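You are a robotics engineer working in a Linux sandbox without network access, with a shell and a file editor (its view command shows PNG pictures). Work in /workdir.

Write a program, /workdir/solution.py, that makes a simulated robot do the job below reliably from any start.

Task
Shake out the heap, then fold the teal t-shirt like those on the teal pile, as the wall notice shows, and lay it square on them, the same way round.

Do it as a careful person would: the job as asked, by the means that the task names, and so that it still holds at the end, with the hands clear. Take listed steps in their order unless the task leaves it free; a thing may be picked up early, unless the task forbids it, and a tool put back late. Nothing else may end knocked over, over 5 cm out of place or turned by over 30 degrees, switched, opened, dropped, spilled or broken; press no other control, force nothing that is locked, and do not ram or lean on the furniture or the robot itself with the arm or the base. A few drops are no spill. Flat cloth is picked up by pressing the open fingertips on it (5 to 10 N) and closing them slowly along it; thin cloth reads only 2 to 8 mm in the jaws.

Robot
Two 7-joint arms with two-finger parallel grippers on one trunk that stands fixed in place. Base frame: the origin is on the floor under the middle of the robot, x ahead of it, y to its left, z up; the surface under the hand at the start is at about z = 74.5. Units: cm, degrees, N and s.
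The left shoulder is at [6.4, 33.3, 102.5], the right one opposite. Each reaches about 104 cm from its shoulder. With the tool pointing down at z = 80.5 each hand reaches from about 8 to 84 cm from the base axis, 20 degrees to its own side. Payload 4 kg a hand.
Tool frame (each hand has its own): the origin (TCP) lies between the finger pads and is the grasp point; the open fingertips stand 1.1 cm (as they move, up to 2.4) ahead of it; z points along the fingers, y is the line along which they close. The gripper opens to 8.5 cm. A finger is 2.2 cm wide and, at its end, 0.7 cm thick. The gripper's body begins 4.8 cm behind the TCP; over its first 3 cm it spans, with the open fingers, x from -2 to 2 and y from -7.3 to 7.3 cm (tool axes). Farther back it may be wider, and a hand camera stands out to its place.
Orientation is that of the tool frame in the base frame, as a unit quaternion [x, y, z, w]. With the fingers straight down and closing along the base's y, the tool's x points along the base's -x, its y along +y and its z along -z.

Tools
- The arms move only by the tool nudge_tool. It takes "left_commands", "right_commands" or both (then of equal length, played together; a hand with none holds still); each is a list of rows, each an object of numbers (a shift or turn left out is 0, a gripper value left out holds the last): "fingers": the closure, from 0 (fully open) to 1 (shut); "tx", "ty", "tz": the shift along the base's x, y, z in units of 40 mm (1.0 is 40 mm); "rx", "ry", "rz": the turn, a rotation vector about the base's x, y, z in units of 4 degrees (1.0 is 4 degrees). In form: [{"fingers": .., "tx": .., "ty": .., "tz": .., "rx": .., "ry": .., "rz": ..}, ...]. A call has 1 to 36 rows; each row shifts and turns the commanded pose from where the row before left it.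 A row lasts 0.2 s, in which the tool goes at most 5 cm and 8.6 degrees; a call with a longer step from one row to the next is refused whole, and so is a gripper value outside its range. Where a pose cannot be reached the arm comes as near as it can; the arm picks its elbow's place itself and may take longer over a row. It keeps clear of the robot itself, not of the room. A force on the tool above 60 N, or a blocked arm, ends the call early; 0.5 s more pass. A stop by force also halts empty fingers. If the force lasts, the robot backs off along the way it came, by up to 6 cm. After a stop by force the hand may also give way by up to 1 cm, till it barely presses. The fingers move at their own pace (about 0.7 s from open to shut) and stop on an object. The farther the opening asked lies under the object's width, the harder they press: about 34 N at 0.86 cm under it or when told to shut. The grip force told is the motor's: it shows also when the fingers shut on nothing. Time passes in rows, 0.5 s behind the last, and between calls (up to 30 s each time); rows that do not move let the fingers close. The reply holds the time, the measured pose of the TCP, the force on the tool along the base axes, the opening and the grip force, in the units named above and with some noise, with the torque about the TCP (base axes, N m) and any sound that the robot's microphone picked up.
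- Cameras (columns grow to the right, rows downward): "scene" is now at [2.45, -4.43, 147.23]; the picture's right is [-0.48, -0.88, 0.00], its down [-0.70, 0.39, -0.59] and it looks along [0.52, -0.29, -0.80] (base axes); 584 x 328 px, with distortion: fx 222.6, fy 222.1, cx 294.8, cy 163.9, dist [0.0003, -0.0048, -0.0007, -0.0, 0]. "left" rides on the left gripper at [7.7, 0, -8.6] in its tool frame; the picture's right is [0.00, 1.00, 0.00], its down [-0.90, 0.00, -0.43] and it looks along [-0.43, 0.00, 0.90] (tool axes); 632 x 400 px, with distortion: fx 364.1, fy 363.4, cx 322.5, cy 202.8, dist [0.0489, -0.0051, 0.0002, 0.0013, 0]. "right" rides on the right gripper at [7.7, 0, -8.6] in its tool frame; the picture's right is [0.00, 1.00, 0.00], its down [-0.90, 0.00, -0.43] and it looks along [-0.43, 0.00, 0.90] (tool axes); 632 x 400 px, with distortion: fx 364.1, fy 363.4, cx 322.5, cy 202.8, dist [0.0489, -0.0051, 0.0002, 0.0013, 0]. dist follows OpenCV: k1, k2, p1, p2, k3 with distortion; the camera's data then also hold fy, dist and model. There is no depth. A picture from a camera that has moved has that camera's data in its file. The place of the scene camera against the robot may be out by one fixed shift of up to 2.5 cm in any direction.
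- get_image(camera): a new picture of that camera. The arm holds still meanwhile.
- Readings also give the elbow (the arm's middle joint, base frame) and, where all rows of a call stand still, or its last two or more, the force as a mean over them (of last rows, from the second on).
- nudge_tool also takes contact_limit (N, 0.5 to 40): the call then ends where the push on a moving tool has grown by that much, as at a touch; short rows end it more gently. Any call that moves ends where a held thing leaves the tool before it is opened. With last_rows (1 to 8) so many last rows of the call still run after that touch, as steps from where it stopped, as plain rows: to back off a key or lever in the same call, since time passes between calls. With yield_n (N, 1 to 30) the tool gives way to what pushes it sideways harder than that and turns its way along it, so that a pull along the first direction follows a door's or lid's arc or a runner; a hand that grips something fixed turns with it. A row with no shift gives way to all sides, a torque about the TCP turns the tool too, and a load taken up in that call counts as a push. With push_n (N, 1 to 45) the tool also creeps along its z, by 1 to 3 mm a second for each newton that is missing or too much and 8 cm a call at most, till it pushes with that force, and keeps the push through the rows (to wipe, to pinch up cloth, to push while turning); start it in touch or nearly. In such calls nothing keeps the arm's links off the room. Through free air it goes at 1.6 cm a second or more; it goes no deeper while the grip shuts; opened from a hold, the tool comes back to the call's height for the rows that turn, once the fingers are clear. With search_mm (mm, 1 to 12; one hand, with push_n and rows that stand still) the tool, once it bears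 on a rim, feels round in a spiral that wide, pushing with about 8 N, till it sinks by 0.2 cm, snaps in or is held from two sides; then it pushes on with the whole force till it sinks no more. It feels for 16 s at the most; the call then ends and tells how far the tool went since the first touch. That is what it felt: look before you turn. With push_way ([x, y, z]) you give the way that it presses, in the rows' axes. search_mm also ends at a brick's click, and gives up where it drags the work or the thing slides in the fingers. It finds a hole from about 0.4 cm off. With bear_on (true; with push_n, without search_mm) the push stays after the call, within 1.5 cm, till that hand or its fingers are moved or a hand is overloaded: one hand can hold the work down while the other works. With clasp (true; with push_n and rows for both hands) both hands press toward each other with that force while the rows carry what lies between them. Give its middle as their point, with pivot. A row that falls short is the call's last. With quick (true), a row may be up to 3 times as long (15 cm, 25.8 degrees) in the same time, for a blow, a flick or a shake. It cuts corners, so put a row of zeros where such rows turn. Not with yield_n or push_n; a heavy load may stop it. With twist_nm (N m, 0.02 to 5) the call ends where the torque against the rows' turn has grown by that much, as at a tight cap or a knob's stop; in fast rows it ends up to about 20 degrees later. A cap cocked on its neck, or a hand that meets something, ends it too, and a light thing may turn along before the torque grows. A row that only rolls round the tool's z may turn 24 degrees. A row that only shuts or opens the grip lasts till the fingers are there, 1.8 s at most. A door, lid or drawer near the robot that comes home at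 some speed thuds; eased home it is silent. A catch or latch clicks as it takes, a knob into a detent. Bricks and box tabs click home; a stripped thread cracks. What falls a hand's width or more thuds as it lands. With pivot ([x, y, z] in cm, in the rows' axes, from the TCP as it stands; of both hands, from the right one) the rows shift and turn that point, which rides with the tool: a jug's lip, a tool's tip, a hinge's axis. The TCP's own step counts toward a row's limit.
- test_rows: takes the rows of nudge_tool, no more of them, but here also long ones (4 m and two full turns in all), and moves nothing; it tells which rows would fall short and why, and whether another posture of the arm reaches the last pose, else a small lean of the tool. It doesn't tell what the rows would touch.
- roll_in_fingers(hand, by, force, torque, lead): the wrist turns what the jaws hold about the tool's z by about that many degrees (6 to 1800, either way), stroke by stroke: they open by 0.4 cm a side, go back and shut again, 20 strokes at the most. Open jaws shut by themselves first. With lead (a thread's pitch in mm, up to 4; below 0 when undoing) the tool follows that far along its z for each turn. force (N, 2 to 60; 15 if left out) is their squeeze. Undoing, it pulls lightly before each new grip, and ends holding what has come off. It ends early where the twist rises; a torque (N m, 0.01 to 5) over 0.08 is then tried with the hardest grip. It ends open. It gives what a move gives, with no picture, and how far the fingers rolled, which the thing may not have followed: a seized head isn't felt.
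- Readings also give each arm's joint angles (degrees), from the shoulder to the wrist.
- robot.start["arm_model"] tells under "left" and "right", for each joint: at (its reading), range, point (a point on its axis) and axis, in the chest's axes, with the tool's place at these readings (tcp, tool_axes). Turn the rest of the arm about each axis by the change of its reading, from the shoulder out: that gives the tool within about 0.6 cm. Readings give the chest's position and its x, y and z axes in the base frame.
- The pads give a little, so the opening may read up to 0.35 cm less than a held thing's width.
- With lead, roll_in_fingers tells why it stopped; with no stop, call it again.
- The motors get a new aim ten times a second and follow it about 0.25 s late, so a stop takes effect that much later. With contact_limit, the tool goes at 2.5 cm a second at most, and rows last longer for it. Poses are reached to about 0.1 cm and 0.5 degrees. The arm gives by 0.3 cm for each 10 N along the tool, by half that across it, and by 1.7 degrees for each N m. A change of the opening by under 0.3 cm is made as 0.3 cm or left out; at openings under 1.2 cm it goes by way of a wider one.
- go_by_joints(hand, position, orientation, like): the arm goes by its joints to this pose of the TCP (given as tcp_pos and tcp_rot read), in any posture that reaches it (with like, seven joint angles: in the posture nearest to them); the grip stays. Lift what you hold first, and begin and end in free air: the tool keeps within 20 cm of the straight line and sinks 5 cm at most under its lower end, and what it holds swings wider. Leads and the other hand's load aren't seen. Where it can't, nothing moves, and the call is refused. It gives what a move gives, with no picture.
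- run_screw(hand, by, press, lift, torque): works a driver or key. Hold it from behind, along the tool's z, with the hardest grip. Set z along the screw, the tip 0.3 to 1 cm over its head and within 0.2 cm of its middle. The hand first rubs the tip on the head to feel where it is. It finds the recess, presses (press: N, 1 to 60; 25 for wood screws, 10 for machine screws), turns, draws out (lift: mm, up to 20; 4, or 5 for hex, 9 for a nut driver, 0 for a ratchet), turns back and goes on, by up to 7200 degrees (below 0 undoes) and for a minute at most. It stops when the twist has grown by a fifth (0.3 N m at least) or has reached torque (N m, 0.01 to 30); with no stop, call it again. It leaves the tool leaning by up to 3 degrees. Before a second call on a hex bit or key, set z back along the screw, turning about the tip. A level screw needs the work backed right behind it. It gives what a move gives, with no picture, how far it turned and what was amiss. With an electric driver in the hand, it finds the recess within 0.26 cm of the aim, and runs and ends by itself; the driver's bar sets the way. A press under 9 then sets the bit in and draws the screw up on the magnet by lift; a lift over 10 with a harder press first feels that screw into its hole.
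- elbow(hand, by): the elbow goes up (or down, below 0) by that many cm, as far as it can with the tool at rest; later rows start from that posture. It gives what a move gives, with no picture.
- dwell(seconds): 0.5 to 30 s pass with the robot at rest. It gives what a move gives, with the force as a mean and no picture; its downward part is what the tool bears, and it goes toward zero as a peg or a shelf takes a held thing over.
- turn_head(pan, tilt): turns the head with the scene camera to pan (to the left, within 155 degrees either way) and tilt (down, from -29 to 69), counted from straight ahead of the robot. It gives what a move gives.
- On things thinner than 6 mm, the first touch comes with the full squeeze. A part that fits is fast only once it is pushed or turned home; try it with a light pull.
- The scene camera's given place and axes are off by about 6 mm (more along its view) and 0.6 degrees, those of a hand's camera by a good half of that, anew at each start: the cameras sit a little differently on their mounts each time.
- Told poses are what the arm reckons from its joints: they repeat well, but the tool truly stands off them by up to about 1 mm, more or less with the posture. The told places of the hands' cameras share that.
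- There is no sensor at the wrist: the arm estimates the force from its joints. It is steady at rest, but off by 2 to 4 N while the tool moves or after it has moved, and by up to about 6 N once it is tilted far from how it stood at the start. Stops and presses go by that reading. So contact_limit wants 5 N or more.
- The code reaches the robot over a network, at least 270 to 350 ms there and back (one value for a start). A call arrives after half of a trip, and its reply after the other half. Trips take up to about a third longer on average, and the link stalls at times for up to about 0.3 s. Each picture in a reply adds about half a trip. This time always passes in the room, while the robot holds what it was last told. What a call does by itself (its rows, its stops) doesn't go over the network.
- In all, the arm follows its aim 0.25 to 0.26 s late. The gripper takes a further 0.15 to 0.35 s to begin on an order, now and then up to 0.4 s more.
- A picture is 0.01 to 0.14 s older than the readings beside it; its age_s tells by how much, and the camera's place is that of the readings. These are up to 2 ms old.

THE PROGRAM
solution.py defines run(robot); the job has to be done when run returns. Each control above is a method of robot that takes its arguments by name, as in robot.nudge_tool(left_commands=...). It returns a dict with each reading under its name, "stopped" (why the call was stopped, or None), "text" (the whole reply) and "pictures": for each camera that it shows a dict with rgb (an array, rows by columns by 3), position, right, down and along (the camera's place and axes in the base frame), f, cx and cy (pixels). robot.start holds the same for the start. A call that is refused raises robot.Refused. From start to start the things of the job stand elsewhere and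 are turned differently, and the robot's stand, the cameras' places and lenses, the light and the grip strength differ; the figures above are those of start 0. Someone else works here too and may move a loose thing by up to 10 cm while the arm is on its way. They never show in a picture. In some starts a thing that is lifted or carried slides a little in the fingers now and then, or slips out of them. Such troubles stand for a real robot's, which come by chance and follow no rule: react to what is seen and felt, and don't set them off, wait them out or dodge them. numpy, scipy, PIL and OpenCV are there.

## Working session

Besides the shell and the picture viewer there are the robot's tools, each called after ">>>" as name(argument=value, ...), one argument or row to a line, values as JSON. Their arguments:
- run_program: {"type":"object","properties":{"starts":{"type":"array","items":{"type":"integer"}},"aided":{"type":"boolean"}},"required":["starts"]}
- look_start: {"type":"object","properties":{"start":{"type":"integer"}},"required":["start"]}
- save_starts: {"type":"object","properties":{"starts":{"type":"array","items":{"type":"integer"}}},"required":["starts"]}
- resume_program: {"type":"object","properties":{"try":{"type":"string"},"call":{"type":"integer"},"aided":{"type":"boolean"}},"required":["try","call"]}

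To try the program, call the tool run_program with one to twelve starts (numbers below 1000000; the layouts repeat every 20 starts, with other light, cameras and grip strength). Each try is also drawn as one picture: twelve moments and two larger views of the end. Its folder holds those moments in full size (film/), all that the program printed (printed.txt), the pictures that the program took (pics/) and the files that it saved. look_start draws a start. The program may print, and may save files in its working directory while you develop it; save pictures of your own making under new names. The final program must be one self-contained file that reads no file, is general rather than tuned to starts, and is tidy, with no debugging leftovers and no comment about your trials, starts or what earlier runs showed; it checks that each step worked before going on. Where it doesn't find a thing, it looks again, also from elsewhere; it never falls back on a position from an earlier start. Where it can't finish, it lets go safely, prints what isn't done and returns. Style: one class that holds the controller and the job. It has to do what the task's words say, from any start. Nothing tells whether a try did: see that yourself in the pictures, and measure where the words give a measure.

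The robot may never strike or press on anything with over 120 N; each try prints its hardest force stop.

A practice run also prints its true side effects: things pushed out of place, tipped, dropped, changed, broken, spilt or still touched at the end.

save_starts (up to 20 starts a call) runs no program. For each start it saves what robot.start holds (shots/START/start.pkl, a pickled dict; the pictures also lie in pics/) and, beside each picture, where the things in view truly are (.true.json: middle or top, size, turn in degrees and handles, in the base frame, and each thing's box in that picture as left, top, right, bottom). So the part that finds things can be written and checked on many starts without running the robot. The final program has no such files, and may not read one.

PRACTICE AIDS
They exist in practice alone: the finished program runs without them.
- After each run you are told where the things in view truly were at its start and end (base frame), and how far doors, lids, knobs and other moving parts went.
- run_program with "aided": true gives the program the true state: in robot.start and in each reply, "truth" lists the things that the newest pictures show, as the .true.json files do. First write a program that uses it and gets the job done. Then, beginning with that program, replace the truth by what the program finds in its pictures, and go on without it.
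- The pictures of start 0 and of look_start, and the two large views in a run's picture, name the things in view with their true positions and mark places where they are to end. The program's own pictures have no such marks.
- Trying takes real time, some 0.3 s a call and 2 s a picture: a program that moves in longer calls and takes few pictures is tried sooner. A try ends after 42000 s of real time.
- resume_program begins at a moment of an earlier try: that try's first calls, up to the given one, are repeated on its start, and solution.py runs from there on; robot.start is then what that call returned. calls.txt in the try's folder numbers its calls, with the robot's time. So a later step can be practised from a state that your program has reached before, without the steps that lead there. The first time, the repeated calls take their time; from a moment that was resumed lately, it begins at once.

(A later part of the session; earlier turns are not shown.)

```bash
cd /workdir/dev; cat src/d1_open.py src/d2_fold.py
```

```text
    # ------------------------------------------------------------ shaking out

    def find_heap(self):
        """The shirt's patch, seen from right above, wherever it lies on the table."""
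        for near in np.array([(-10, 75), (-35, 75), (20, 75), (-10, 102)], float):
            try:
                middle = self.shirt_in(self.look(near, 1.0), near).points.mean(0)
            except RuntimeError:
                continue
            u, v = np.clip(middle, (-25, 62), (30, 95))
            cloth = self.shirt_in(self.look((u, v), 1.0), middle)
            if sample(cloth.seen, cloth.rim).mean() < .9:
                cloth = self.shirt_in(self.look([(u, 64), (u, 96)], 1.0), middle)
            return cloth
        raise RuntimeError("the shirt is not on the table")

    def hang_and_shake(self):
        """Lift the heap by an end that sticks out, shake it, and lay it down full length."""
        tip, azimuth = protrusion(self.find_heap(), self.end)
        self.end = None
        self.pinch({R: dict(at=tip - 2.8 * unit(azimuth), closing=azimuth + 90, gap=6, height=.2)})
        top = pose((-36, 68), 80, 135, 80)
        self.go({R: [shifted(self.poses[R], up=22), top]})
        self.play()
        for _ in range(3):
            self.go({R: shifted(top, (4, 0), -7)}, step=14, turn=24)
            self.creep({R: 0}, 1)
            self.go({R: top}, step=14, turn=24)
            self.creep({R: 0}, 1)
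        self.play(quick=True)
        self.go({R: [pose((-2, 65), 46, 110, 40), pose((31, 64), 11, 80, 0)]})
        self.go({L: pose((-31, 52), 30, 90, 30)}, gaps={L: OPEN})
        self.play()

    def spread_by_the_ends(self):
        """Take the other end too, and lay the shirt down hanging between the hands."""
        cloth = self.shirt_in(self.view(L, 1.0), (-25, 64))
        tail = cloth.rim[np.argmin(cloth.rim[:, 0])]
        if np.linalg.norm(tail - self.poses[R][:2]) < 52:
            self.let_go()
            self.end = tail
            raise RuntimeError("the shirt was not held by an end")
        azimuth = outward(cloth, tail)
        self.pinch({L: dict(at=tail - 3 * unit(azimuth), closing=azimuth + 90, gap=6.5, height=.2)})
        span = np.linalg.norm(self.poses[R][:2] - self.poses[L][:2]) + 4
        right = np.sqrt(span ** 2 - 12 ** 2) - 34
        self.go({L: [pose((-32, 68), 22, 92, 50), pose((-34, 77), 51.5, 95, 88), pose((-34, 77), 43, 95, 80),
                     pose((-34, 54), 12, 95, 30), pose((-34, 49), 4, 95, 20)],
                 R: [pose((right - 2, 78), 25, 90, 30), pose((right, 89), 53.5, 112, 70), pose((right, 89), 45, 108, 60),
                     pose((right, 63), 13, 80, 5), pose((right, 58), 5, 70, 0)]})
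        self.release([R], -90, gap=5)

    def lay_by_a_side(self):
        """Take the sleeve that now lies free, and lay the shirt down to the right, collar away."""
        held, dropped = self.poses[L][:2], self.poses[R][:2]
        way, diagonal = bearing(dropped - held), bearing(np.add(TIP, HEM))
        cloth = self.shirt_in(self.look((-2, 78), park=False), (0, 70))
        fits = []
        for side, end in ((-1, HEM), (1, TIP)):         # the left hand has a corner of the hem, or a sleeve
            turn = way + side * (diagonal + 12)
            guess = np.r_[held - place([0, 0, turn], [2.5 - end[0], end[1]]), turn]
            fits.append(fit(cloth, sleeve(side), around(guess, 5, 12)))
        (frame, share), (mirrored, other_share) = fits
        if other_share > max(.5, share):
            self.let_go()
            self.end = place(mirrored, TIP)
        if share < max(.5, other_share):
            raise RuntimeError("no sleeve lies free beside the corner that is held")
        self.pinch({R: sleeve_top(frame, -1)})
        self.lay_to_the_right(50.5)

    def lay_to_the_right(self, span):
        """Hang the shirt from the side that the hands hold, and lay it down with that side on the right."""
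        self.go(abreast([pose((-28, 52), 24, 90, 35), pose((-32, 45), 58, 92, 55)],
                        [pose((-20, 0), 30, 95, 50), pose((-42, 0), 69.5, 122, 80)], span))
        self.creep({L: 0, R: 0}, 2)
        self.go(abreast([pose((-29, 55), 45, 90, 45), pose((9, 55.5), 10, 60, 30, 70), pose((16, 55.5), 4, 52, 30, 65)],
                        [pose((-25, 0), 53, 110, 70), pose((20, 0), 11, 88, 28), pose((27, 0), 4, 84, 25)], span))
        self.release((L, R), 0, gap=4.5)

    # ------------------------------------------------------------ folding

    def find_side(self, side, guess):
        """One side of the open shirt: the frames of its body and its sleeve, and the corner of its hem."""
        spots = place(guess, [[14 * side, 8], [0, 38], [20 * side, 50]])
        cloth = self.shirt_in(self.look(np.maximum(spots, (-20, 60))), place(guess, [0, 35]))
        body, body_share = fit(cloth, flank(side), around(guess, 5, 8))
        arm, _ = fit(cloth, sleeve(side), around(body, 3, 8))
        _, arm_share = fit(cloth, sleeve(side, cuff=()), arm, scales=(1, 1))
        corner = edge_along(cloth, place(body, [17 * side, 2.5]), body[2] + 90 - 90 * side, 11)
        self.end = place(guess, [TIP[0] * side, TIP[1]])
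        if body_share < .45 or arm_share < .55 or corner is None:
            raise RuntimeError("the shirt does not lie open")
        return SimpleNamespace(side=side, cloth=cloth, body=body, arm=arm, corner=corner,
                               slack=within(arm, corner)[1] - 2.5, flat=body_share > .6 and arm_share > .78)

    def take_side(self, found, far=None):
        """Pinch a side at its hem and its sleeve. Returns how far apart the hands then hold it taut."""
        turn = found.body[2]
        near = dict(at=found.corner - 1.1 * found.side * unit(turn), closing=turn - 20 * (found.side > 0), gap=4.5, pitch=10)
        far = far or sleeve_top(found.arm, found.side)
        self.pinch({L: near, R: far}, rise=1.5)
        return np.linalg.norm(far["at"] - near["at"]) + np.clip(found.slack, 0, 2.5) + .3

    def fold_sides(self):
        """Lay the shirt out until it lies flat and face down, and fold both sides in."""
        for _ in range(LAYS):
            found = self.find_side(-1, OPENED)
            if found.cloth.printed < 20:
                self.fold_left_side(found)
                found = self.find_side(1, LAID)
                if self.fold_right_side(found):
                    return
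            self.lay_to_the_right(self.take_side(found))
        raise RuntimeError("the shirt does not come to lie flat")

    def fold_left_side(self, found):
        """Lift the shirt by its left side, lay it out smooth, and fold that side in."""
        span = self.take_side(found)
        u, v = LAID[:2] + (0, 3.5)
        near = [pose((u + 5, v), 25, 80, 30), pose((u + 19, v), 52, 72, 50), pose((u + 30, v), 60, 60, 58),
                pose((u + 29.5, v), 46, 60, 52), pose((u - 8, v), 9, 85, 20), pose((u - 20, v), 3.5, 90, 20)]
        far = [pose((u - 1, 0), 29, 100, 45), pose((u + 22, 0), 61, 102, 65), pose((u + 40, 0), 68, 98, 70),
               pose((u + 27.5, 0), 53, 104, 58), pose((u - 10, 0), 14, 104, 45), pose((u - 21, 0), 6, 115, 52)]
        self.go(abreast(near, far, span))
        self.play()
        ends = abreast([pose((u - 4.5, v + .3), SIDE_Z[0], 90, 15)], [pose((u - 1, 0), SIDE_Z[1], 98, 40)], span - .3)
        self.go({hand: arc(self.poses[hand], ends[hand][0], rise) for hand, rise in ((L, 2), (R, 5))}, step=3.5)
        self.release((L, R), 0, stroke=SIDE_STROKE, gap=SIDE_OPEN)

    def fold_right_side(self, found):
        """Fold the other side in, if it lies flat and the first fold is straight and well placed."""
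        cloth, arm = found.cloth, found.arm
        line, bulge = fold_line(cloth, found.body, -1, np.arange(4, 57, 2))
        halves = within(line, [found.body[:2], place(arm, [0, NAPE[1]])])[:, 0]
        tip = cloth.rim[np.argmin(np.linalg.norm(cloth.rim - place(arm, np.add(TIP, (4, 0))), axis=1))]
        tucked = TIP[0] - within(arm, tip)[0]
        astray = np.abs(halves - np.divide(STRIP, 2)).max()
        if not found.flat or bulge > 2 or astray > 3 or tucked > 6.5 or found.slack > 5.5:
            return False
        self.take_side(found, dict(at=tip - TIP_BITE * unit(line[2]), closing=line[2], gap=4.5, pitch=10))
        corner, tip = within(line, [found.corner, tip])
        rippled = np.clip(2 * PIT[0] - corner[0] - (LAID[0] - 1.15 - line[0]), 0, 4)    # hem that is not in view
        width = np.clip(halves[1] + STRIP[1] / 2, STRIP[1] - 1.3, STRIP[1] + 1.2)
        ends = {L: [2 * STRIP[0] + 7.7 - corner[0] - 1.5 * rippled, corner[1] + 1.5],
                R: [2 * width + 2 + TIP_BITE - tip[0], tip[1]]}
        paths = {}
        for hand, height, rise in ((L, SIDE_Z[0], 3), (R, SIDE_Z[1], 8)):
            lean_u, lean_v, heading = self.poses[hand][3:]
            paths[hand] = arc(self.poses[hand], np.r_[place(line, ends[hand]), height, -lean_u, lean_v, 180 - heading], rise)
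        self.go(paths, step=3.5)
        self.release((L, R), line[2] + 180, stroke=SIDE_STROKE, gap=SIDE_OPEN)
        return True

    def find_strip(self):
        """The shirt with its sides in: its patch, the frame along its left edge and the grips on its hem."""
        cloth = self.shirt_in(self.look(place(LAID, [[0, 50], [0, 30], [0, 10]]), .8), place(LAID, [0, 33]))
        frame, size = box(cloth)
        self.end = place(frame, size / 2)
        frame[:2] = place(frame, [0, -size[1] / 2])
        (left, right), bulges = zip(*(fold_line(cloth, frame, side, np.arange(4, 57, 2)) for side in (-1, 1)))
        widths = within(left, place(right, [[0, 4], [0, 56]]))[:, 0]
        if np.abs(widths - STRIP).max() > 3.5 or max(bulges) > 2.5 or abs(size[1] - NECK[1]) > 4:
            raise RuntimeError("the sides are not folded in neatly")
        hem, _ = fold_line(cloth, np.r_[place(left, [widths[0] / 2, 10]), left[2] - 90], 1, np.arange(-9, 9.1, 1.5))
        grips = {}
        for hand, side in ((L, -1), (R, 1)):
            edge = edge_along(cloth, place(hem, [-3, 0]), hem[2] + 90 * side, 20)
            if edge is None:
                raise RuntimeError("the hem is not in view")
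            along = side * np.clip(side * within(hem, edge)[1] - 2.5, 8, 13)
            edge = edge_along(cloth, place(hem, [-3, along]), hem[2], 6)
            at = place(hem, [np.clip(0 if edge is None else within(hem, edge)[0], -1, 1) - HEM_BITE, along])
            grips[hand] = dict(at=at, closing=left[2] + 90, gap=4, scoop=6, firm=True, heading=180)
        return cloth, left, grips

    def fold_hem(self):
        """Draw the shirt nearer by its hem, see where the collar has come to, and lay the hem up."""
        cloth, left, grips = self.find_strip()
        rim = within(left, cloth.rim)
        rim, top = np.roll(rim, -np.argmin(rim[:, 1]), axis=0), rim[:, 1].max()
        shoulders = outline(rim[rim[:, 1] > top - 18])
        marks = {hand: within(left, grips[hand]["at"]) + (apart, 0) for hand, apart in ((L, -HEM_APART), (R, HEM_APART))}
        start = (grips[L]["at"][1] + grips[R]["at"][1]) / 2
        self.pinch(grips)
        self.go({hand: [pose(place(left, mark + (0, v - start)), height, 90, lean, self.poses[hand][5])
                        for v, height, lean in ((43, 9, 0), (29.5, 23, 0), (44, 25, 8), (52, 23, 20))]
                 for hand, mark in marks.items()}, step=4)
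        self.play()

        expected = np.r_[place(left, [0, 83.5 - left[1] - top]), left[2]]
        view = self.view(L, .8)
        view.seen &= MAP_V > 64
        frame, share = fit(self.shirt_in(view, place(expected, [WIDTH / 2, top - 6])), shoulders, around(expected, 3, 4))
        if share < .6:
            frame = expected
        fold = top - .75 - LENGTH
        self.go({hand: [pose(place(frame, [x, 2 * fold - 2 - y - short]), height, 90, lean, self.poses[hand][5])
                        for short, height, lean in ((11.5, 16, 10), (0, HEM_HEIGHT, 0 if hand == L else -20))]
                 for hand, (x, y) in marks.items()}, step=4)
        self.release((L, R), frame[2] + 90, stroke=HEM_STROKE, gap=HEM_OPEN)
```

```bash
cd /workdir/dev; cat src/e_pile.py src/f_stack.py src/g_job.py src/z_run.py; cat x29.py hooks.py build.sh
```

```text
    # ------------------------------------------------------------ the pile

    def find_pile(self, near):
        """Look at the pile from right above it, and note its frame."""
        half = np.array([WIDTH, LENGTH]) / 2
        shape = outline(half * [(-1, .75), (-1, -1), (1, -1), (1, .75)])
        for _ in range(4):
            cloth = patch(self.look(near, PILE_TOP - .6), near, least=300)
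            if cloth is None:
                near = np.array([(near[0] + 30) % 90, 78.])
                continue
            frame, share = fit(cloth, shape, [np.r_[at, turn] for at in (cloth.points.mean(0), near)
                                              for turn in range(-30, 31, 15)])
            if share > .5 and np.linalg.norm(frame[:2] - near) < 9:
                self.pile = frame
                return frame
            near = frame[:2]
        raise RuntimeError("the pile is not in view")

    def push_pile(self, goal):
        """Slide the pile along one arc to a frame, with both open fingertips against a long side."""
        start = self.pile
        turn, chord = goal[2] - start[2], goal[:2] - start[:2]
        way = within(np.r_[0, 0, start[2] + turn / 2], chord)
        side = -np.sign(way[0])
        offset = np.clip((side * WIDTH / 2 * way[1] - 300 * np.radians(turn)) / way[0], -11, 11)
        frames = [np.r_[start[:2] + share * place([0, 0, turn * (share - 1) / 2], chord), start[2] + turn * share]
                  for share in np.linspace(0, 1, 7)]

        def against(frame, clear):
            at = place(frame, [side * (WIDTH / 2 + 1.1 + clear), offset])
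            return stance(R, at, frame[2] + 90, OPEN, .5, pitch=0 if side > 0 else 35, heading=0, firm=True)

        ready = against(start, 3.5)
        self.go({R: [shifted(ready, up=16), shifted(ready, up=4.5)]}, gaps={R: OPEN})
        self.play()
        self.go({R: ready})
        self.play(contact_limit=15)
        if self.poses[R][2] > ready[2] + 1.5:           # the fingers came down on something
            return self.find_pile(start[:2])
        self.go({R: against(start, -1)}, step=1.2)
        self.go({R: [against(frame, 0) for frame in frames[1:]]}, step=3)
        self.go({R: against(goal, 3.5)}, step=2)
        self.play()
        return self.find_pile(goal[:2])

    def move_pile(self, goal, tolerance):
        """Push the pile until it lies near a frame: within `tolerance` across, along and in turn."""
        for _ in range(6):
            miss = np.r_[within(goal, self.pile[:2]), self.pile[2] - goal[2]]
            if np.all(np.abs(miss) < tolerance):
                return
            if abs(miss[0]) < max(1.5 * abs(miss[1]), abs(miss[2]) / 3):     # too near to steer: take a new run
                self.push_pile(np.r_[place(self.pile, [12 if goal[0] < 40 else -12, 0]), self.pile[2]])
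            elif abs(miss[0]) > 30 and self.stacked:
                self.push_pile(np.r_[(self.pile + goal)[:2] / 2, (self.pile[2] + 2 * bearing(goal - self.pile) + goal[2]) / 4])
            else:
                self.push_pile(goal)
        raise RuntimeError("the pile did not go where it was pushed")

    # ------------------------------------------------------------ turning over onto the pile

    def find_package(self, near):
        """Look at the folded shirt from above: its frame and size."""
        frame, size = box(self.shirt_in(self.look(near, 1.0), near))
        if abs(size[0] - WIDTH) > 4.5 or abs(size[1] - LENGTH) > 4.5:
            raise RuntimeError("the folded shirt is not the size of those on the pile")
        return frame, size

    def slide_package(self):
        """Draw the folded shirt to the left under the fingertips of both hands."""
        frame, size = self.find_package(np.array([LAID[0], 66]))
        marks = {L: [5 - size[0] / 2, 4.5 - size[1] / 2], R: [6.5 - size[0] / 2, 24 - size[1] / 2]}
        starts, ends = ({hand: stance(hand, place(f, mark), f[2], 2, .6, pitch=18)
                         for hand, mark in marks.items()} for f in (frame, PACKAGE))
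        self.go({hand: [shifted(p, up=10), shifted(p, up=3)] for hand, p in starts.items()}, gaps={L: 2, R: 2})
        self.go(starts, step=1.5)
        self.play()
        self.bear(starts, 8)
        self.go({hand: shifted(p, up=self.poses[hand][2] - starts[hand][2]) for hand, p in ends.items()}, step=3)
        self.go({hand: shifted(p, up=8) for hand, p in ends.items()})

    def fetch_pile(self):
        """Slide the pile up beside the folded shirt, where both hands reach it."""
        frame, size = self.package = self.find_package(PACKAGE[:2])
        self.home = self.find_pile(self.pile[:2])
        for room, tolerance in ((10, (5, 3, 10)), (3, (1, 2, 5))):
            goal = place(frame, [(size[0] + WIDTH) / 2 + room, LANDING[1]])
            self.move_pile(np.r_[goal, frame[2] + LANDING[2]], tolerance)

    def turn_over(self):
        """Take the left edge with both hands and roll the shirt over, low, onto the pile.

        The hands turn with the cloth, as far as the arms allow, so that its halves keep together.
        """
        frame, size = self.package
        cloth = self.shirt_in(self.look(frame[:2], 1.0), frame[:2])
        grips = {}
        for hand, inside, inward, scoop, pitch in ((L, 8 - size / 2, 45, 22, 10), (R, [0, FLIP_FAR - size[1] / 2], 0, 18, 25)):
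            inward += frame[2]
            edge = edge_along(cloth, place(frame, inside), inward + 180, 22)
            if edge is None:
                raise RuntimeError("the folded shirt's edge is not in view")
            grips[hand] = dict(at=edge + 2.35 * unit(inward), closing=inward, gap=5.5, firm=True, heading=inward + 90,
                               scoop=scoop, pitch=pitch)
        self.pinch(grips, force=9, rise=1.5)
        self.stacked = True
        turn = self.pile[2] - LANDING[2]
        mirror = np.r_[self.pile[:2] - place([0, 0, turn], LANDING[:2]), turn]
        paths = {L: [], R: []}
        for hand in paths:
            start = self.poses[hand]
            end = place(mirror, within(frame, grips[hand]["at"]) * [-1, 1])
            for share, height, turned in zip((.1, .27, .6, .82, 1), (.6 * FLIP_TOP, .92 * FLIP_TOP, FLIP_TOP, FLIP_TOP, FLIP_HEIGHT), FLIP_TIMING):
                tips = np.r_[start[:2] + share * (end - start[:2]), height]
                if hand == L:
                    lean = start[3:5] + share * ((22, 24) - start[3:5])
                    paths[L].append(np.r_[tips, lean, start[5] - FLIP_ROLL * share ** .8])
                else:
                    over = Rotation.from_rotvec(np.r_[unit(turn + 90), 0] * FLIP_TURN * turned, degrees=True)
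                    paths[R].append(pose_from(tips, over.as_matrix() @ attitude(start), start[5]))
        self.go(paths, step=4)
        self.creep({L: FLIP_OPEN, R: FLIP_OPEN}, 4, .15 * unit(turn), .02)
        self.go({hand: shifted(self.poses[hand], (FLIP_STROKE - (hand == L)) * unit(turn - 22 * (hand == L))) for hand in paths}, step=2)
        self.go({hand: shifted(self.poses[hand], up=7) for hand in paths})

    def check_stack(self):
        """See that the shirt lies face up and square on the pile."""
        self.look(self.pile[:2], PILE_TOP + 1)

    def return_pile(self):
        """Slide the pile back to where it stood."""
        if self.home is not None:
            self.find_pile(self.pile[:2])
            self.move_pile(self.home, (2, 2.5, 10))
            self.home = None

    # ------------------------------------------------------------ the job

    def let_go(self, hands=(L, R)):
        """Open these hands and lift them clear."""
        self.creep({hand: np.clip(self.gap(hand), 4.5, OPEN) for hand in hands}, 5)
        self.go({hand: shifted(self.poses[hand], up=max(0, 12 - self.poses[hand][2])) for hand in hands})
        if L in hands:
            self.go({L: self.aside()})
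        self.play(closing=hands)

    def lay_aside(self):
        """Draw out on the table what a hand still holds, and note where a sleeve is to be expected."""
        if self.stacked:
            return
        if self.holds(R):
            self.let_go([L])
            self.go({R: [shifted(self.poses[R], up=max(0, 30 - self.poses[R][2])),
                         pose((-30, 96), 58, 125, 72), pose((-32, 62), 6, 110, 20)]})
            self.end = np.array([-32, 62])
        elif self.holds(L):
            self.let_go([R])
            self.go({R: pose((40, 72), 45, 70, 20)})
            self.go({L: [pose((-5, 60), 58, 75, 58), pose((-42, 58), 6, 100, 20)]})
            self.end = np.array([35, 64])
        self.play()

    def clear_pile(self):
        """Take the shirt off the pile again, if it lies there: by an end that trails, or by a shoulder."""
        if not self.stacked:
            return
        cloth = patch(self.look(self.pile[:2] - (8, 0), 2), self.pile[:2], least=300)
        if cloth is None:
            raise RuntimeError("the pile is not in view")
        beyond = (np.abs(within(self.pile, cloth.rim)) - (WIDTH / 2, LENGTH / 2)).max(1) * (cloth.rim[:, 1] > NEAR_EDGE + 2)
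        if beyond.max() > 8:
            tip = cloth.rim[np.argmax(beyond)]
            grip = dict(at=tip - 3 * unit(outward(cloth, tip)), closing=outward(cloth, tip) + 90, height=.4)
        else:
            grip = dict(at=place(self.pile, [-9, 12]), closing=self.pile[2] + 90, height=PILE_TOP + .5)
        self.pinch({R: dict(grip, gap=6)})
        self.stacked = False
        self.lay_aside()
        self.let_go()

    def attempt(self, *steps):
        """Take these steps in turn. Returns what went wrong, with the hands free, or None."""
        try:
            for step in steps:
                step()
            return None
        except (RuntimeError, self.robot.Refused) as error:
            trouble = f"{step.__name__.replace('_', ' ')}: {error}"
        for remedy in (self.lay_aside, self.let_go, self.let_go):
            self.rows = []
            for hand in (L, R):
                self.resync(hand)
            try:
                remedy()
            except (RuntimeError, self.robot.Refused):
                continue
            if remedy == self.let_go:
                break
        return trouble

    def locate_pile(self):
        self.find_pile(np.array([60, 77.]) if self.pile is None else self.pile[:2])

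    def work(self):
        """Do the job, beginning anew from the heap where a step goes wrong."""
        for _ in range(ATTEMPTS):
            trouble = self.attempt(
                self.clear_pile, self.return_pile, self.locate_pile,
                self.hang_and_shake, self.spread_by_the_ends, self.lay_by_a_side,
                self.fold_sides, self.fold_hem,
                self.slide_package, self.fetch_pile, self.turn_over, self.check_stack)
            if trouble is None:
                break
            print(f"A step went wrong ({trouble}).")
            if self.reading["t"] > PATIENCE:
                break
        if trouble:
            print("Not done: the shirt does not lie neatly folded on the pile.")
        if self.attempt(self.return_pile) and self.attempt(self.return_pile):
            print("Not done: the pile is not back in its place.")


def run(robot):
    ShirtFolder(robot).work()
k=start_no()%20; V={}
if k%3==0: V.update(FLIP_FAR=24)
if k%2==1: V.update(HEM_BITE=.1,HEM_APART=.6)
globals().update(V)
def stereo(c):
    for d in ((10,0),(-20,0)): c.go({R:shifted(c.poses[R],d,-12*(d[0]>0))}); c.play(); c.robot.get_image(camera=R)
def comb(c):
    c.log('== comb'); F=c.pile
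    for a,b in (((0,-4),(17,-15)),((0,6),(18,6))):
        w=F[2]+bearing(np.subtract(b,a)); P=[stance(R,place(F,q),w+90,6,PILE_TOP+1.6,pitch=-10,heading=w,firm=True) for q in (a,b)]
        c.go({R:[shifted(P[0],up=8),shifted(P[0],up=3)]},gaps={R:6}); c.go({R:P[0]},step=1.5); c.play(); c.go({R:P[1]},step=3); c.go({R:shifted(P[1],up=7)})
    c.log('== combed'); c.look(F[:2],PILE_TOP+1); stereo(c)
def peek(c):
    pinch,creep=c.pinch,c.creep
    def p(grips,**k):
        c.log('   grips',[(h[0],np.round(g['at'],1).tolist(),stance(h,**g)[3:].round().tolist()) for h,g in grips.items()]); pinch(grips,**k)
        if c.step=='turn_over': c.robot.get_image(camera=L); c.robot.get_image(camera=R)
    c.pinch=p
    for s in 'clear_pile return_pile let_go lay_aside hang_and_shake spread_by_the_ends lay_by_a_side lay_to_the_right find_side fold_left_side fold_right_side find_strip fold_hem slide_package fetch_pile turn_over check_stack'.split():
        def w(*a,f=getattr(c,s),s=s):
            c.log('==',s); c.step=s; r=f(*a)
            if s=='find_side': c.log('   side',r.side,'flat',r.flat,'printed',round(r.cloth.printed),'slack',round(r.slack,1))
            if s=='find_strip': c.log('== hem_up')
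            if s=='check_stack': stereo(c); comb(c)
            return r
        w.__name__=s; setattr(c,s,w)
def job(c):
    c.log(V); peek(c); c.robot.turn_head(pan=-38,tilt=42); c.work()
def run(robot): dev(robot,job,minutes=160)


# ---- dev hooks
import json, os, sys, time
np.set_printoptions(precision=1, suppress=True, linewidth=190)
DRY = bool(os.environ.get('DRY'))
def start_no():
    try: return int(os.getcwd().split('start')[-1])
    except Exception: return int(os.environ.get('START', 0))
def tt(p): return (np.asarray(p, float) - ORIGIN) @ AXES.T
class Spy:
    def __init__(s, r):
        s.r = r; s.start = r.start; s.Refused = r.Refused; s.t0 = time.time(); s.out = sys.stdout if DRY else open('log.txt', 'w'); s.n = 0; s.last = r.start; s.slabs = None; s.shirt = None; s.prev = ''; s.limit = None
        s.log('begin', time.strftime('%H:%M:%S'))
    def log(s, *a): s.out.write(' '.join(map(str, a)) + '\n'); s.out.flush()
    def who(s):
        f = sys._getframe(2); o = []
        while f:
            if f.f_code.co_name not in ('play', 'view', 'run', 'dev', '<module>', 'f', 'work') and 'self' in f.f_locals and isinstance(f.f_locals['self'], ShirtFolder): o.append(f.f_code.co_name)
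            f = f.f_back
        return '<'.join(o[:2])
    def nudge_tool(s, **k):
        if s.limit and time.time() > s.limit: raise KeyboardInterrupt
        r = s.last = s.r.nudge_tool(**k); s.n += 1; o = f"#{s.n}[{r['t']:.1f}|{time.time()-s.t0:.0f}] {s.who()}({len(k.get('left_commands') or k.get('right_commands'))})"
        for h in (L, R):
            if h + '_commands' in k:
                p = tt(np.array(r[h+'_tcp_pos']) + 2.4 * Rotation.from_quat(r[h+'_tcp_rot']).as_matrix()[:, 2])
                o += f" {h[0].upper()}{p} F{(AXES@r[h+'_ft_force']).round().astype(int)} g{r[h+'_finger_gap']:.2f}" + (f" q{','.join(str(round(x)) for x in r[h+'_joint angles'])}" if DRY or r['stopped'] or len(k.get(h+'_commands')) > 9 else '')
        for l in r['text'].split('\n'):
            if l and not l.startswith(('t:', 'left_', 'right_', 'chest', 'head pan', 'stops so far', 'taken')) and 'allow a turn' not in l: o += '\n   ! ' + l[:200]
        s.log(o); return r
    def get_image(s, camera):
        r = s.r.get_image(camera=camera); s.n += 1; tr = r.get('truth'); o = ''; sl = []
        for t in (tr['things'] if isinstance(tr, dict) else tr or []):
            if 'own_corners' in t: s.shirt = t; o += f" shirt {tt(t['own_corners']).round(1).tolist()} neck {tt(t['neck'])} open {t['lies_open']} top {t['top_z']-74.5:.1f}"
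            elif 'folded' in t['name']: sl.append(np.r_[tt(t['centre']), t['yaw'] + 135])
        if sl: s.slabs = sorted(sl, key=lambda x: -x[2]); o += ' pile ' + ' '.join(str(x[[0, 1, 3]]) for x in s.slabs)
        s.log(f'#{s.n} pic {camera}' + (o if o != s.prev else '')); s.prev = o; return r
    def turn_head(s, **k): s.n += 1; s.last = s.r.turn_head(**k); return s.last
    def elbow(s, **k):
        s.n += 1; s.last = r = s.r.elbow(**k); s.log(f"#{s.n}[{r['t']:.1f}] elbow {k} q{np.round(r[k['hand']+'_joint angles'])} {r['stopped']}"); return r
    def go_by_joints(s, **k):
        s.n += 1; s.last = r = s.r.go_by_joints(**k); s.log(f"#{s.n}[{r['t']:.1f}] joints {k['hand']} like{np.round(k['like'])} q{np.round(r[k['hand']+'_joint angles'])} {r['stopped']}"); return r
    def dwell(s, **k): s.n += 1; s.last = s.r.dwell(**k); return s.last
def dev(robot, f, minutes=None):
    spy = Spy(robot); c = ShirtFolder(spy); c.log = spy.log; g = globals(); g['print'] = spy.log
    if minutes: spy.limit = time.time() + 60 * minutes
    for name in ('fit', 'box', 'fold_line'):
        def wrap(fn=g[name], name=name):
            def w(*a, **k):
                r = fn(*a, **k); spy.log('  ', name, sys._getframe(1).f_code.co_name, r[0], np.round(r[1], 2).tolist()); return r
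            return w
        g[name] = wrap()
    try: f(c)
    except RuntimeError as e: spy.log('ERROR', e)
    except KeyboardInterrupt: spy.log('LATE')
    finally: json.dump({k: np.asarray(v).tolist() for k, v in spy.last.items() if 'joint angles' in k or 'gap' in k}, open('end.json', 'w'))
#!/bin/sh
# build.sh [experiment]: solution.py = src/* (+ hooks + experiment)
cd /workdir/dev
if [ -n "$1" ]; then cat src/[a-y]*_*.py hooks.py $1.py > ../solution.py; else cat src/*.py > ../solution.py; fi
```

```bash
cd /workdir/runs; ls 029_start44 029_start44/film; cat 029_start44/printed.txt | tail -20; for k in 42 44 45 47 48; do echo == $k; grep -n "== return_pile" 029_start$k/log.txt | tail -1; done; cat ../dev/t1.py ../dev/t2.py ../dev/hm.py
```

```text
029_start44:
calls.txt
end.json
film
film.png
log.txt
pics
printed.txt
solution.py

029_start44/film:
00_0s.png
01_18s.png
02_42s.png
03_61s.png
04_81s.png
05_103s.png
06_135s.png
07_169s.png
08_202s.png
09_243s.png
10_287s.png
11_326s.png
== 42
161:== return_pile
== 44
146:== return_pile
== 45
183:== return_pile
== 47
199:== return_pile
== 48
142:== return_pile
"""t1.py FILTER runs: top views of the looks; FILTER = step, or after:step"""
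from st import *
def looks(run):
    fs=sorted(f for f in glob.glob(f'/workdir/runs/{run}/pics/*.png') if not os.path.basename(f).startswith('000'))
    out=[];k=0;step=prev=None;cur=None
    for l in open(f'/workdir/runs/{run}/log.txt'):
        if l.startswith('== '): prev=step; step=l.split()[1]; cur=None
        elif re.match(r'#\d+ pic',l):
            if k>=len(fs): break
            n=os.path.basename(fs[k])[:-4];k+=1
            if cur is None: cur=types.SimpleNamespace(step=step,prev=prev,pics=[],fits=[],truth=None,grips=[],run=run,call=int(l[1:].split()[0])); out.append(cur)
            cur.pics.append(n)
            if ' shirt ' in l: cur.truth=np.array(eval(l.split(' shirt ')[1].split(' neck')[0]))
        elif l.startswith(('   fit','   box','   fold_line')):
            if out: out[-1].fits.append(l.strip()); cur=None
        elif l.startswith('   grips'):
            if out and not out[-1].grips: out[-1].grips+= [g[1] for g in eval(l[9:])]
            cur=None
        elif 'pinch' in l or 'push' in l: cur=None
    return out
if __name__=='__main__':
    flt=sys.argv[1]; ims=[]
    for r in sys.argv[2:]:
        r=os.path.basename(r.rstrip('/'))
        for g in looks(r):
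            if flt in (g.step,f'after:{g.prev}'):
                F=frames(g); pts=[]
                if g.step=='find_side' and len(F)>=2:
                    side=1 if g.prev=='fold_left_side' else -1; pts=[x.place(F[0],x.flank(side)[0])[::2],x.place(F[1],x.sleeve(side)[0])[::2]]
                if g.truth is not None: pts.append(g.truth[:,:2])
                ims.append(draw(view(g),eval(os.environ.get('BOX','(-48,42,40,121)')),pts,sc=float(os.environ.get('SC',1)),label=f"{r[9:]}#{g.call} "+' '.join(f.split()[-1] for f in g.fits[:3])))
    sheet(ims[int(os.environ.get('A',0)):int(os.environ.get('B',20))],int(os.environ.get('C',5))); print(len(ims))
"""t2.py run:call ... : top views of the looks that begin at (or just after) these calls"""
from t1 import *
def get(spec):
    r,c=spec.split(':'); r=r if '_' in r else f'028_start{r}'
    return next(g for g in looks(r) if g.call>=int(c))
if __name__=='__main__':
    ims=[]
    for s in sys.argv[1:]:
        g=get(s); ims.append(draw(view(g,float(os.environ.get('H',.4))),eval(os.environ.get('BOX','(-48,42,40,121)')),[g.truth[:,:2]] if g.truth is not None and os.environ.get('T') else [],sc=float(os.environ.get('SC',1)),label=f"{g.run[9:]}#{g.call} {g.prev}"))
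    sheet(ims,int(os.environ.get('C',4)))
from st import *
from scipy import ndimage as nd
def heights(P,frame,lo=0,hi=11,half=(20,23),px=6):
    a,b=np.meshgrid(np.arange(-half[0],half[0],1/px),np.arange(half[1],-half[1],-1/px)); uv=x.place(frame,np.dstack([a,b]))
    G=[]
    for p in P:
        g=np.log(p['rgb'].astype(np.float32).sum(2)+10); g=cv2.GaussianBlur(g,(0,0),.7)-cv2.GaussianBlur(g,(0,0),4); G.append(g)
    zs=np.arange(lo,hi,.15); C=[]
    bl=lambda z:cv2.GaussianBlur(z,(0,0),px*.7)
    for z in zs:
        W=[]
        for p,g in zip(P,G):
            c,r=(t.astype(np.float32) for t in x.project(p,np.dstack([uv,0*a+z]))); W.append(cv2.remap(g,c,r,cv2.INTER_LINEAR))
        s=0;n=0
        for i in range(len(W)):
            for j in range(i):
                s=s+bl(W[i]*W[j])/np.sqrt(bl(W[i]**2)*bl(W[j]**2)+1e-10); n+=1
        C.append(s/n)
    C=np.array(C); C=nd.gaussian_filter(C,(1,2,2)); H=nd.median_filter(zs[C.argmax(0)],7)
    c,r=(t.astype(np.float32) for t in x.project(P[0],np.dstack([uv,nd.gaussian_filter(H,3)]))); rgb=cv2.remap(P[0]['rgb'],c,r,cv2.INTER_LINEAR)
    return H,(255*(rgb/255)**.75).astype(np.uint8),C.max(0)
def show(H,rgb,base,half=(20,23),px=6,label=''):
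    im=cv2.applyColorMap(np.clip((H-base)/6*255,0,255).astype(np.uint8),cv2.COLORMAP_JET)[...,::-1].copy()
    for i in range(20,H.shape[0],30):
        for j in range(12,H.shape[1]-15,27): cv2.putText(im,f'{H[i,j+8]-base:.1f}',(j,i+3),0,.3,(0,0,0))
    for m in (im,rgb): cv2.rectangle(m,(int((half[0]-14.3)*px),int((half[1]-18.6)*px)),(int((half[0]+14.3)*px),int((half[1]+18.6)*px)),(255,255,255))
    cv2.putText(rgb,label,(3,12),0,.45,(200,0,0))
    return [cv2.resize(m,None,fx=float(os.environ.get('SC',1.5)),fy=float(os.environ.get('SC',1.5)),interpolation=cv2.INTER_CUBIC) for m in (rgb,im)]
if __name__=='__main__':
    ims=[]
    for r in sys.argv[1:]:
        ST=os.environ.get('ST','check_stack'); g=[g for g in groups(r) if g.step==ST][-1]
        L=open(f'/workdir/runs/{r}/log.txt').read(); i=L.rindex('== '+ST); L=L[:i+3]+L[i+3:].split('== ')[0]
        fr=np.array(re.findall(r' pile \[([^\]]*)\]',L)[-1].split(),float)
        H,rgb,q=heights([pic(r,n) for n in g.pics if 'right' in n][:3],fr); ims+=show(H,rgb,3.9,label=r)
    sheet(ims,int(os.environ.get('C',4)))
```

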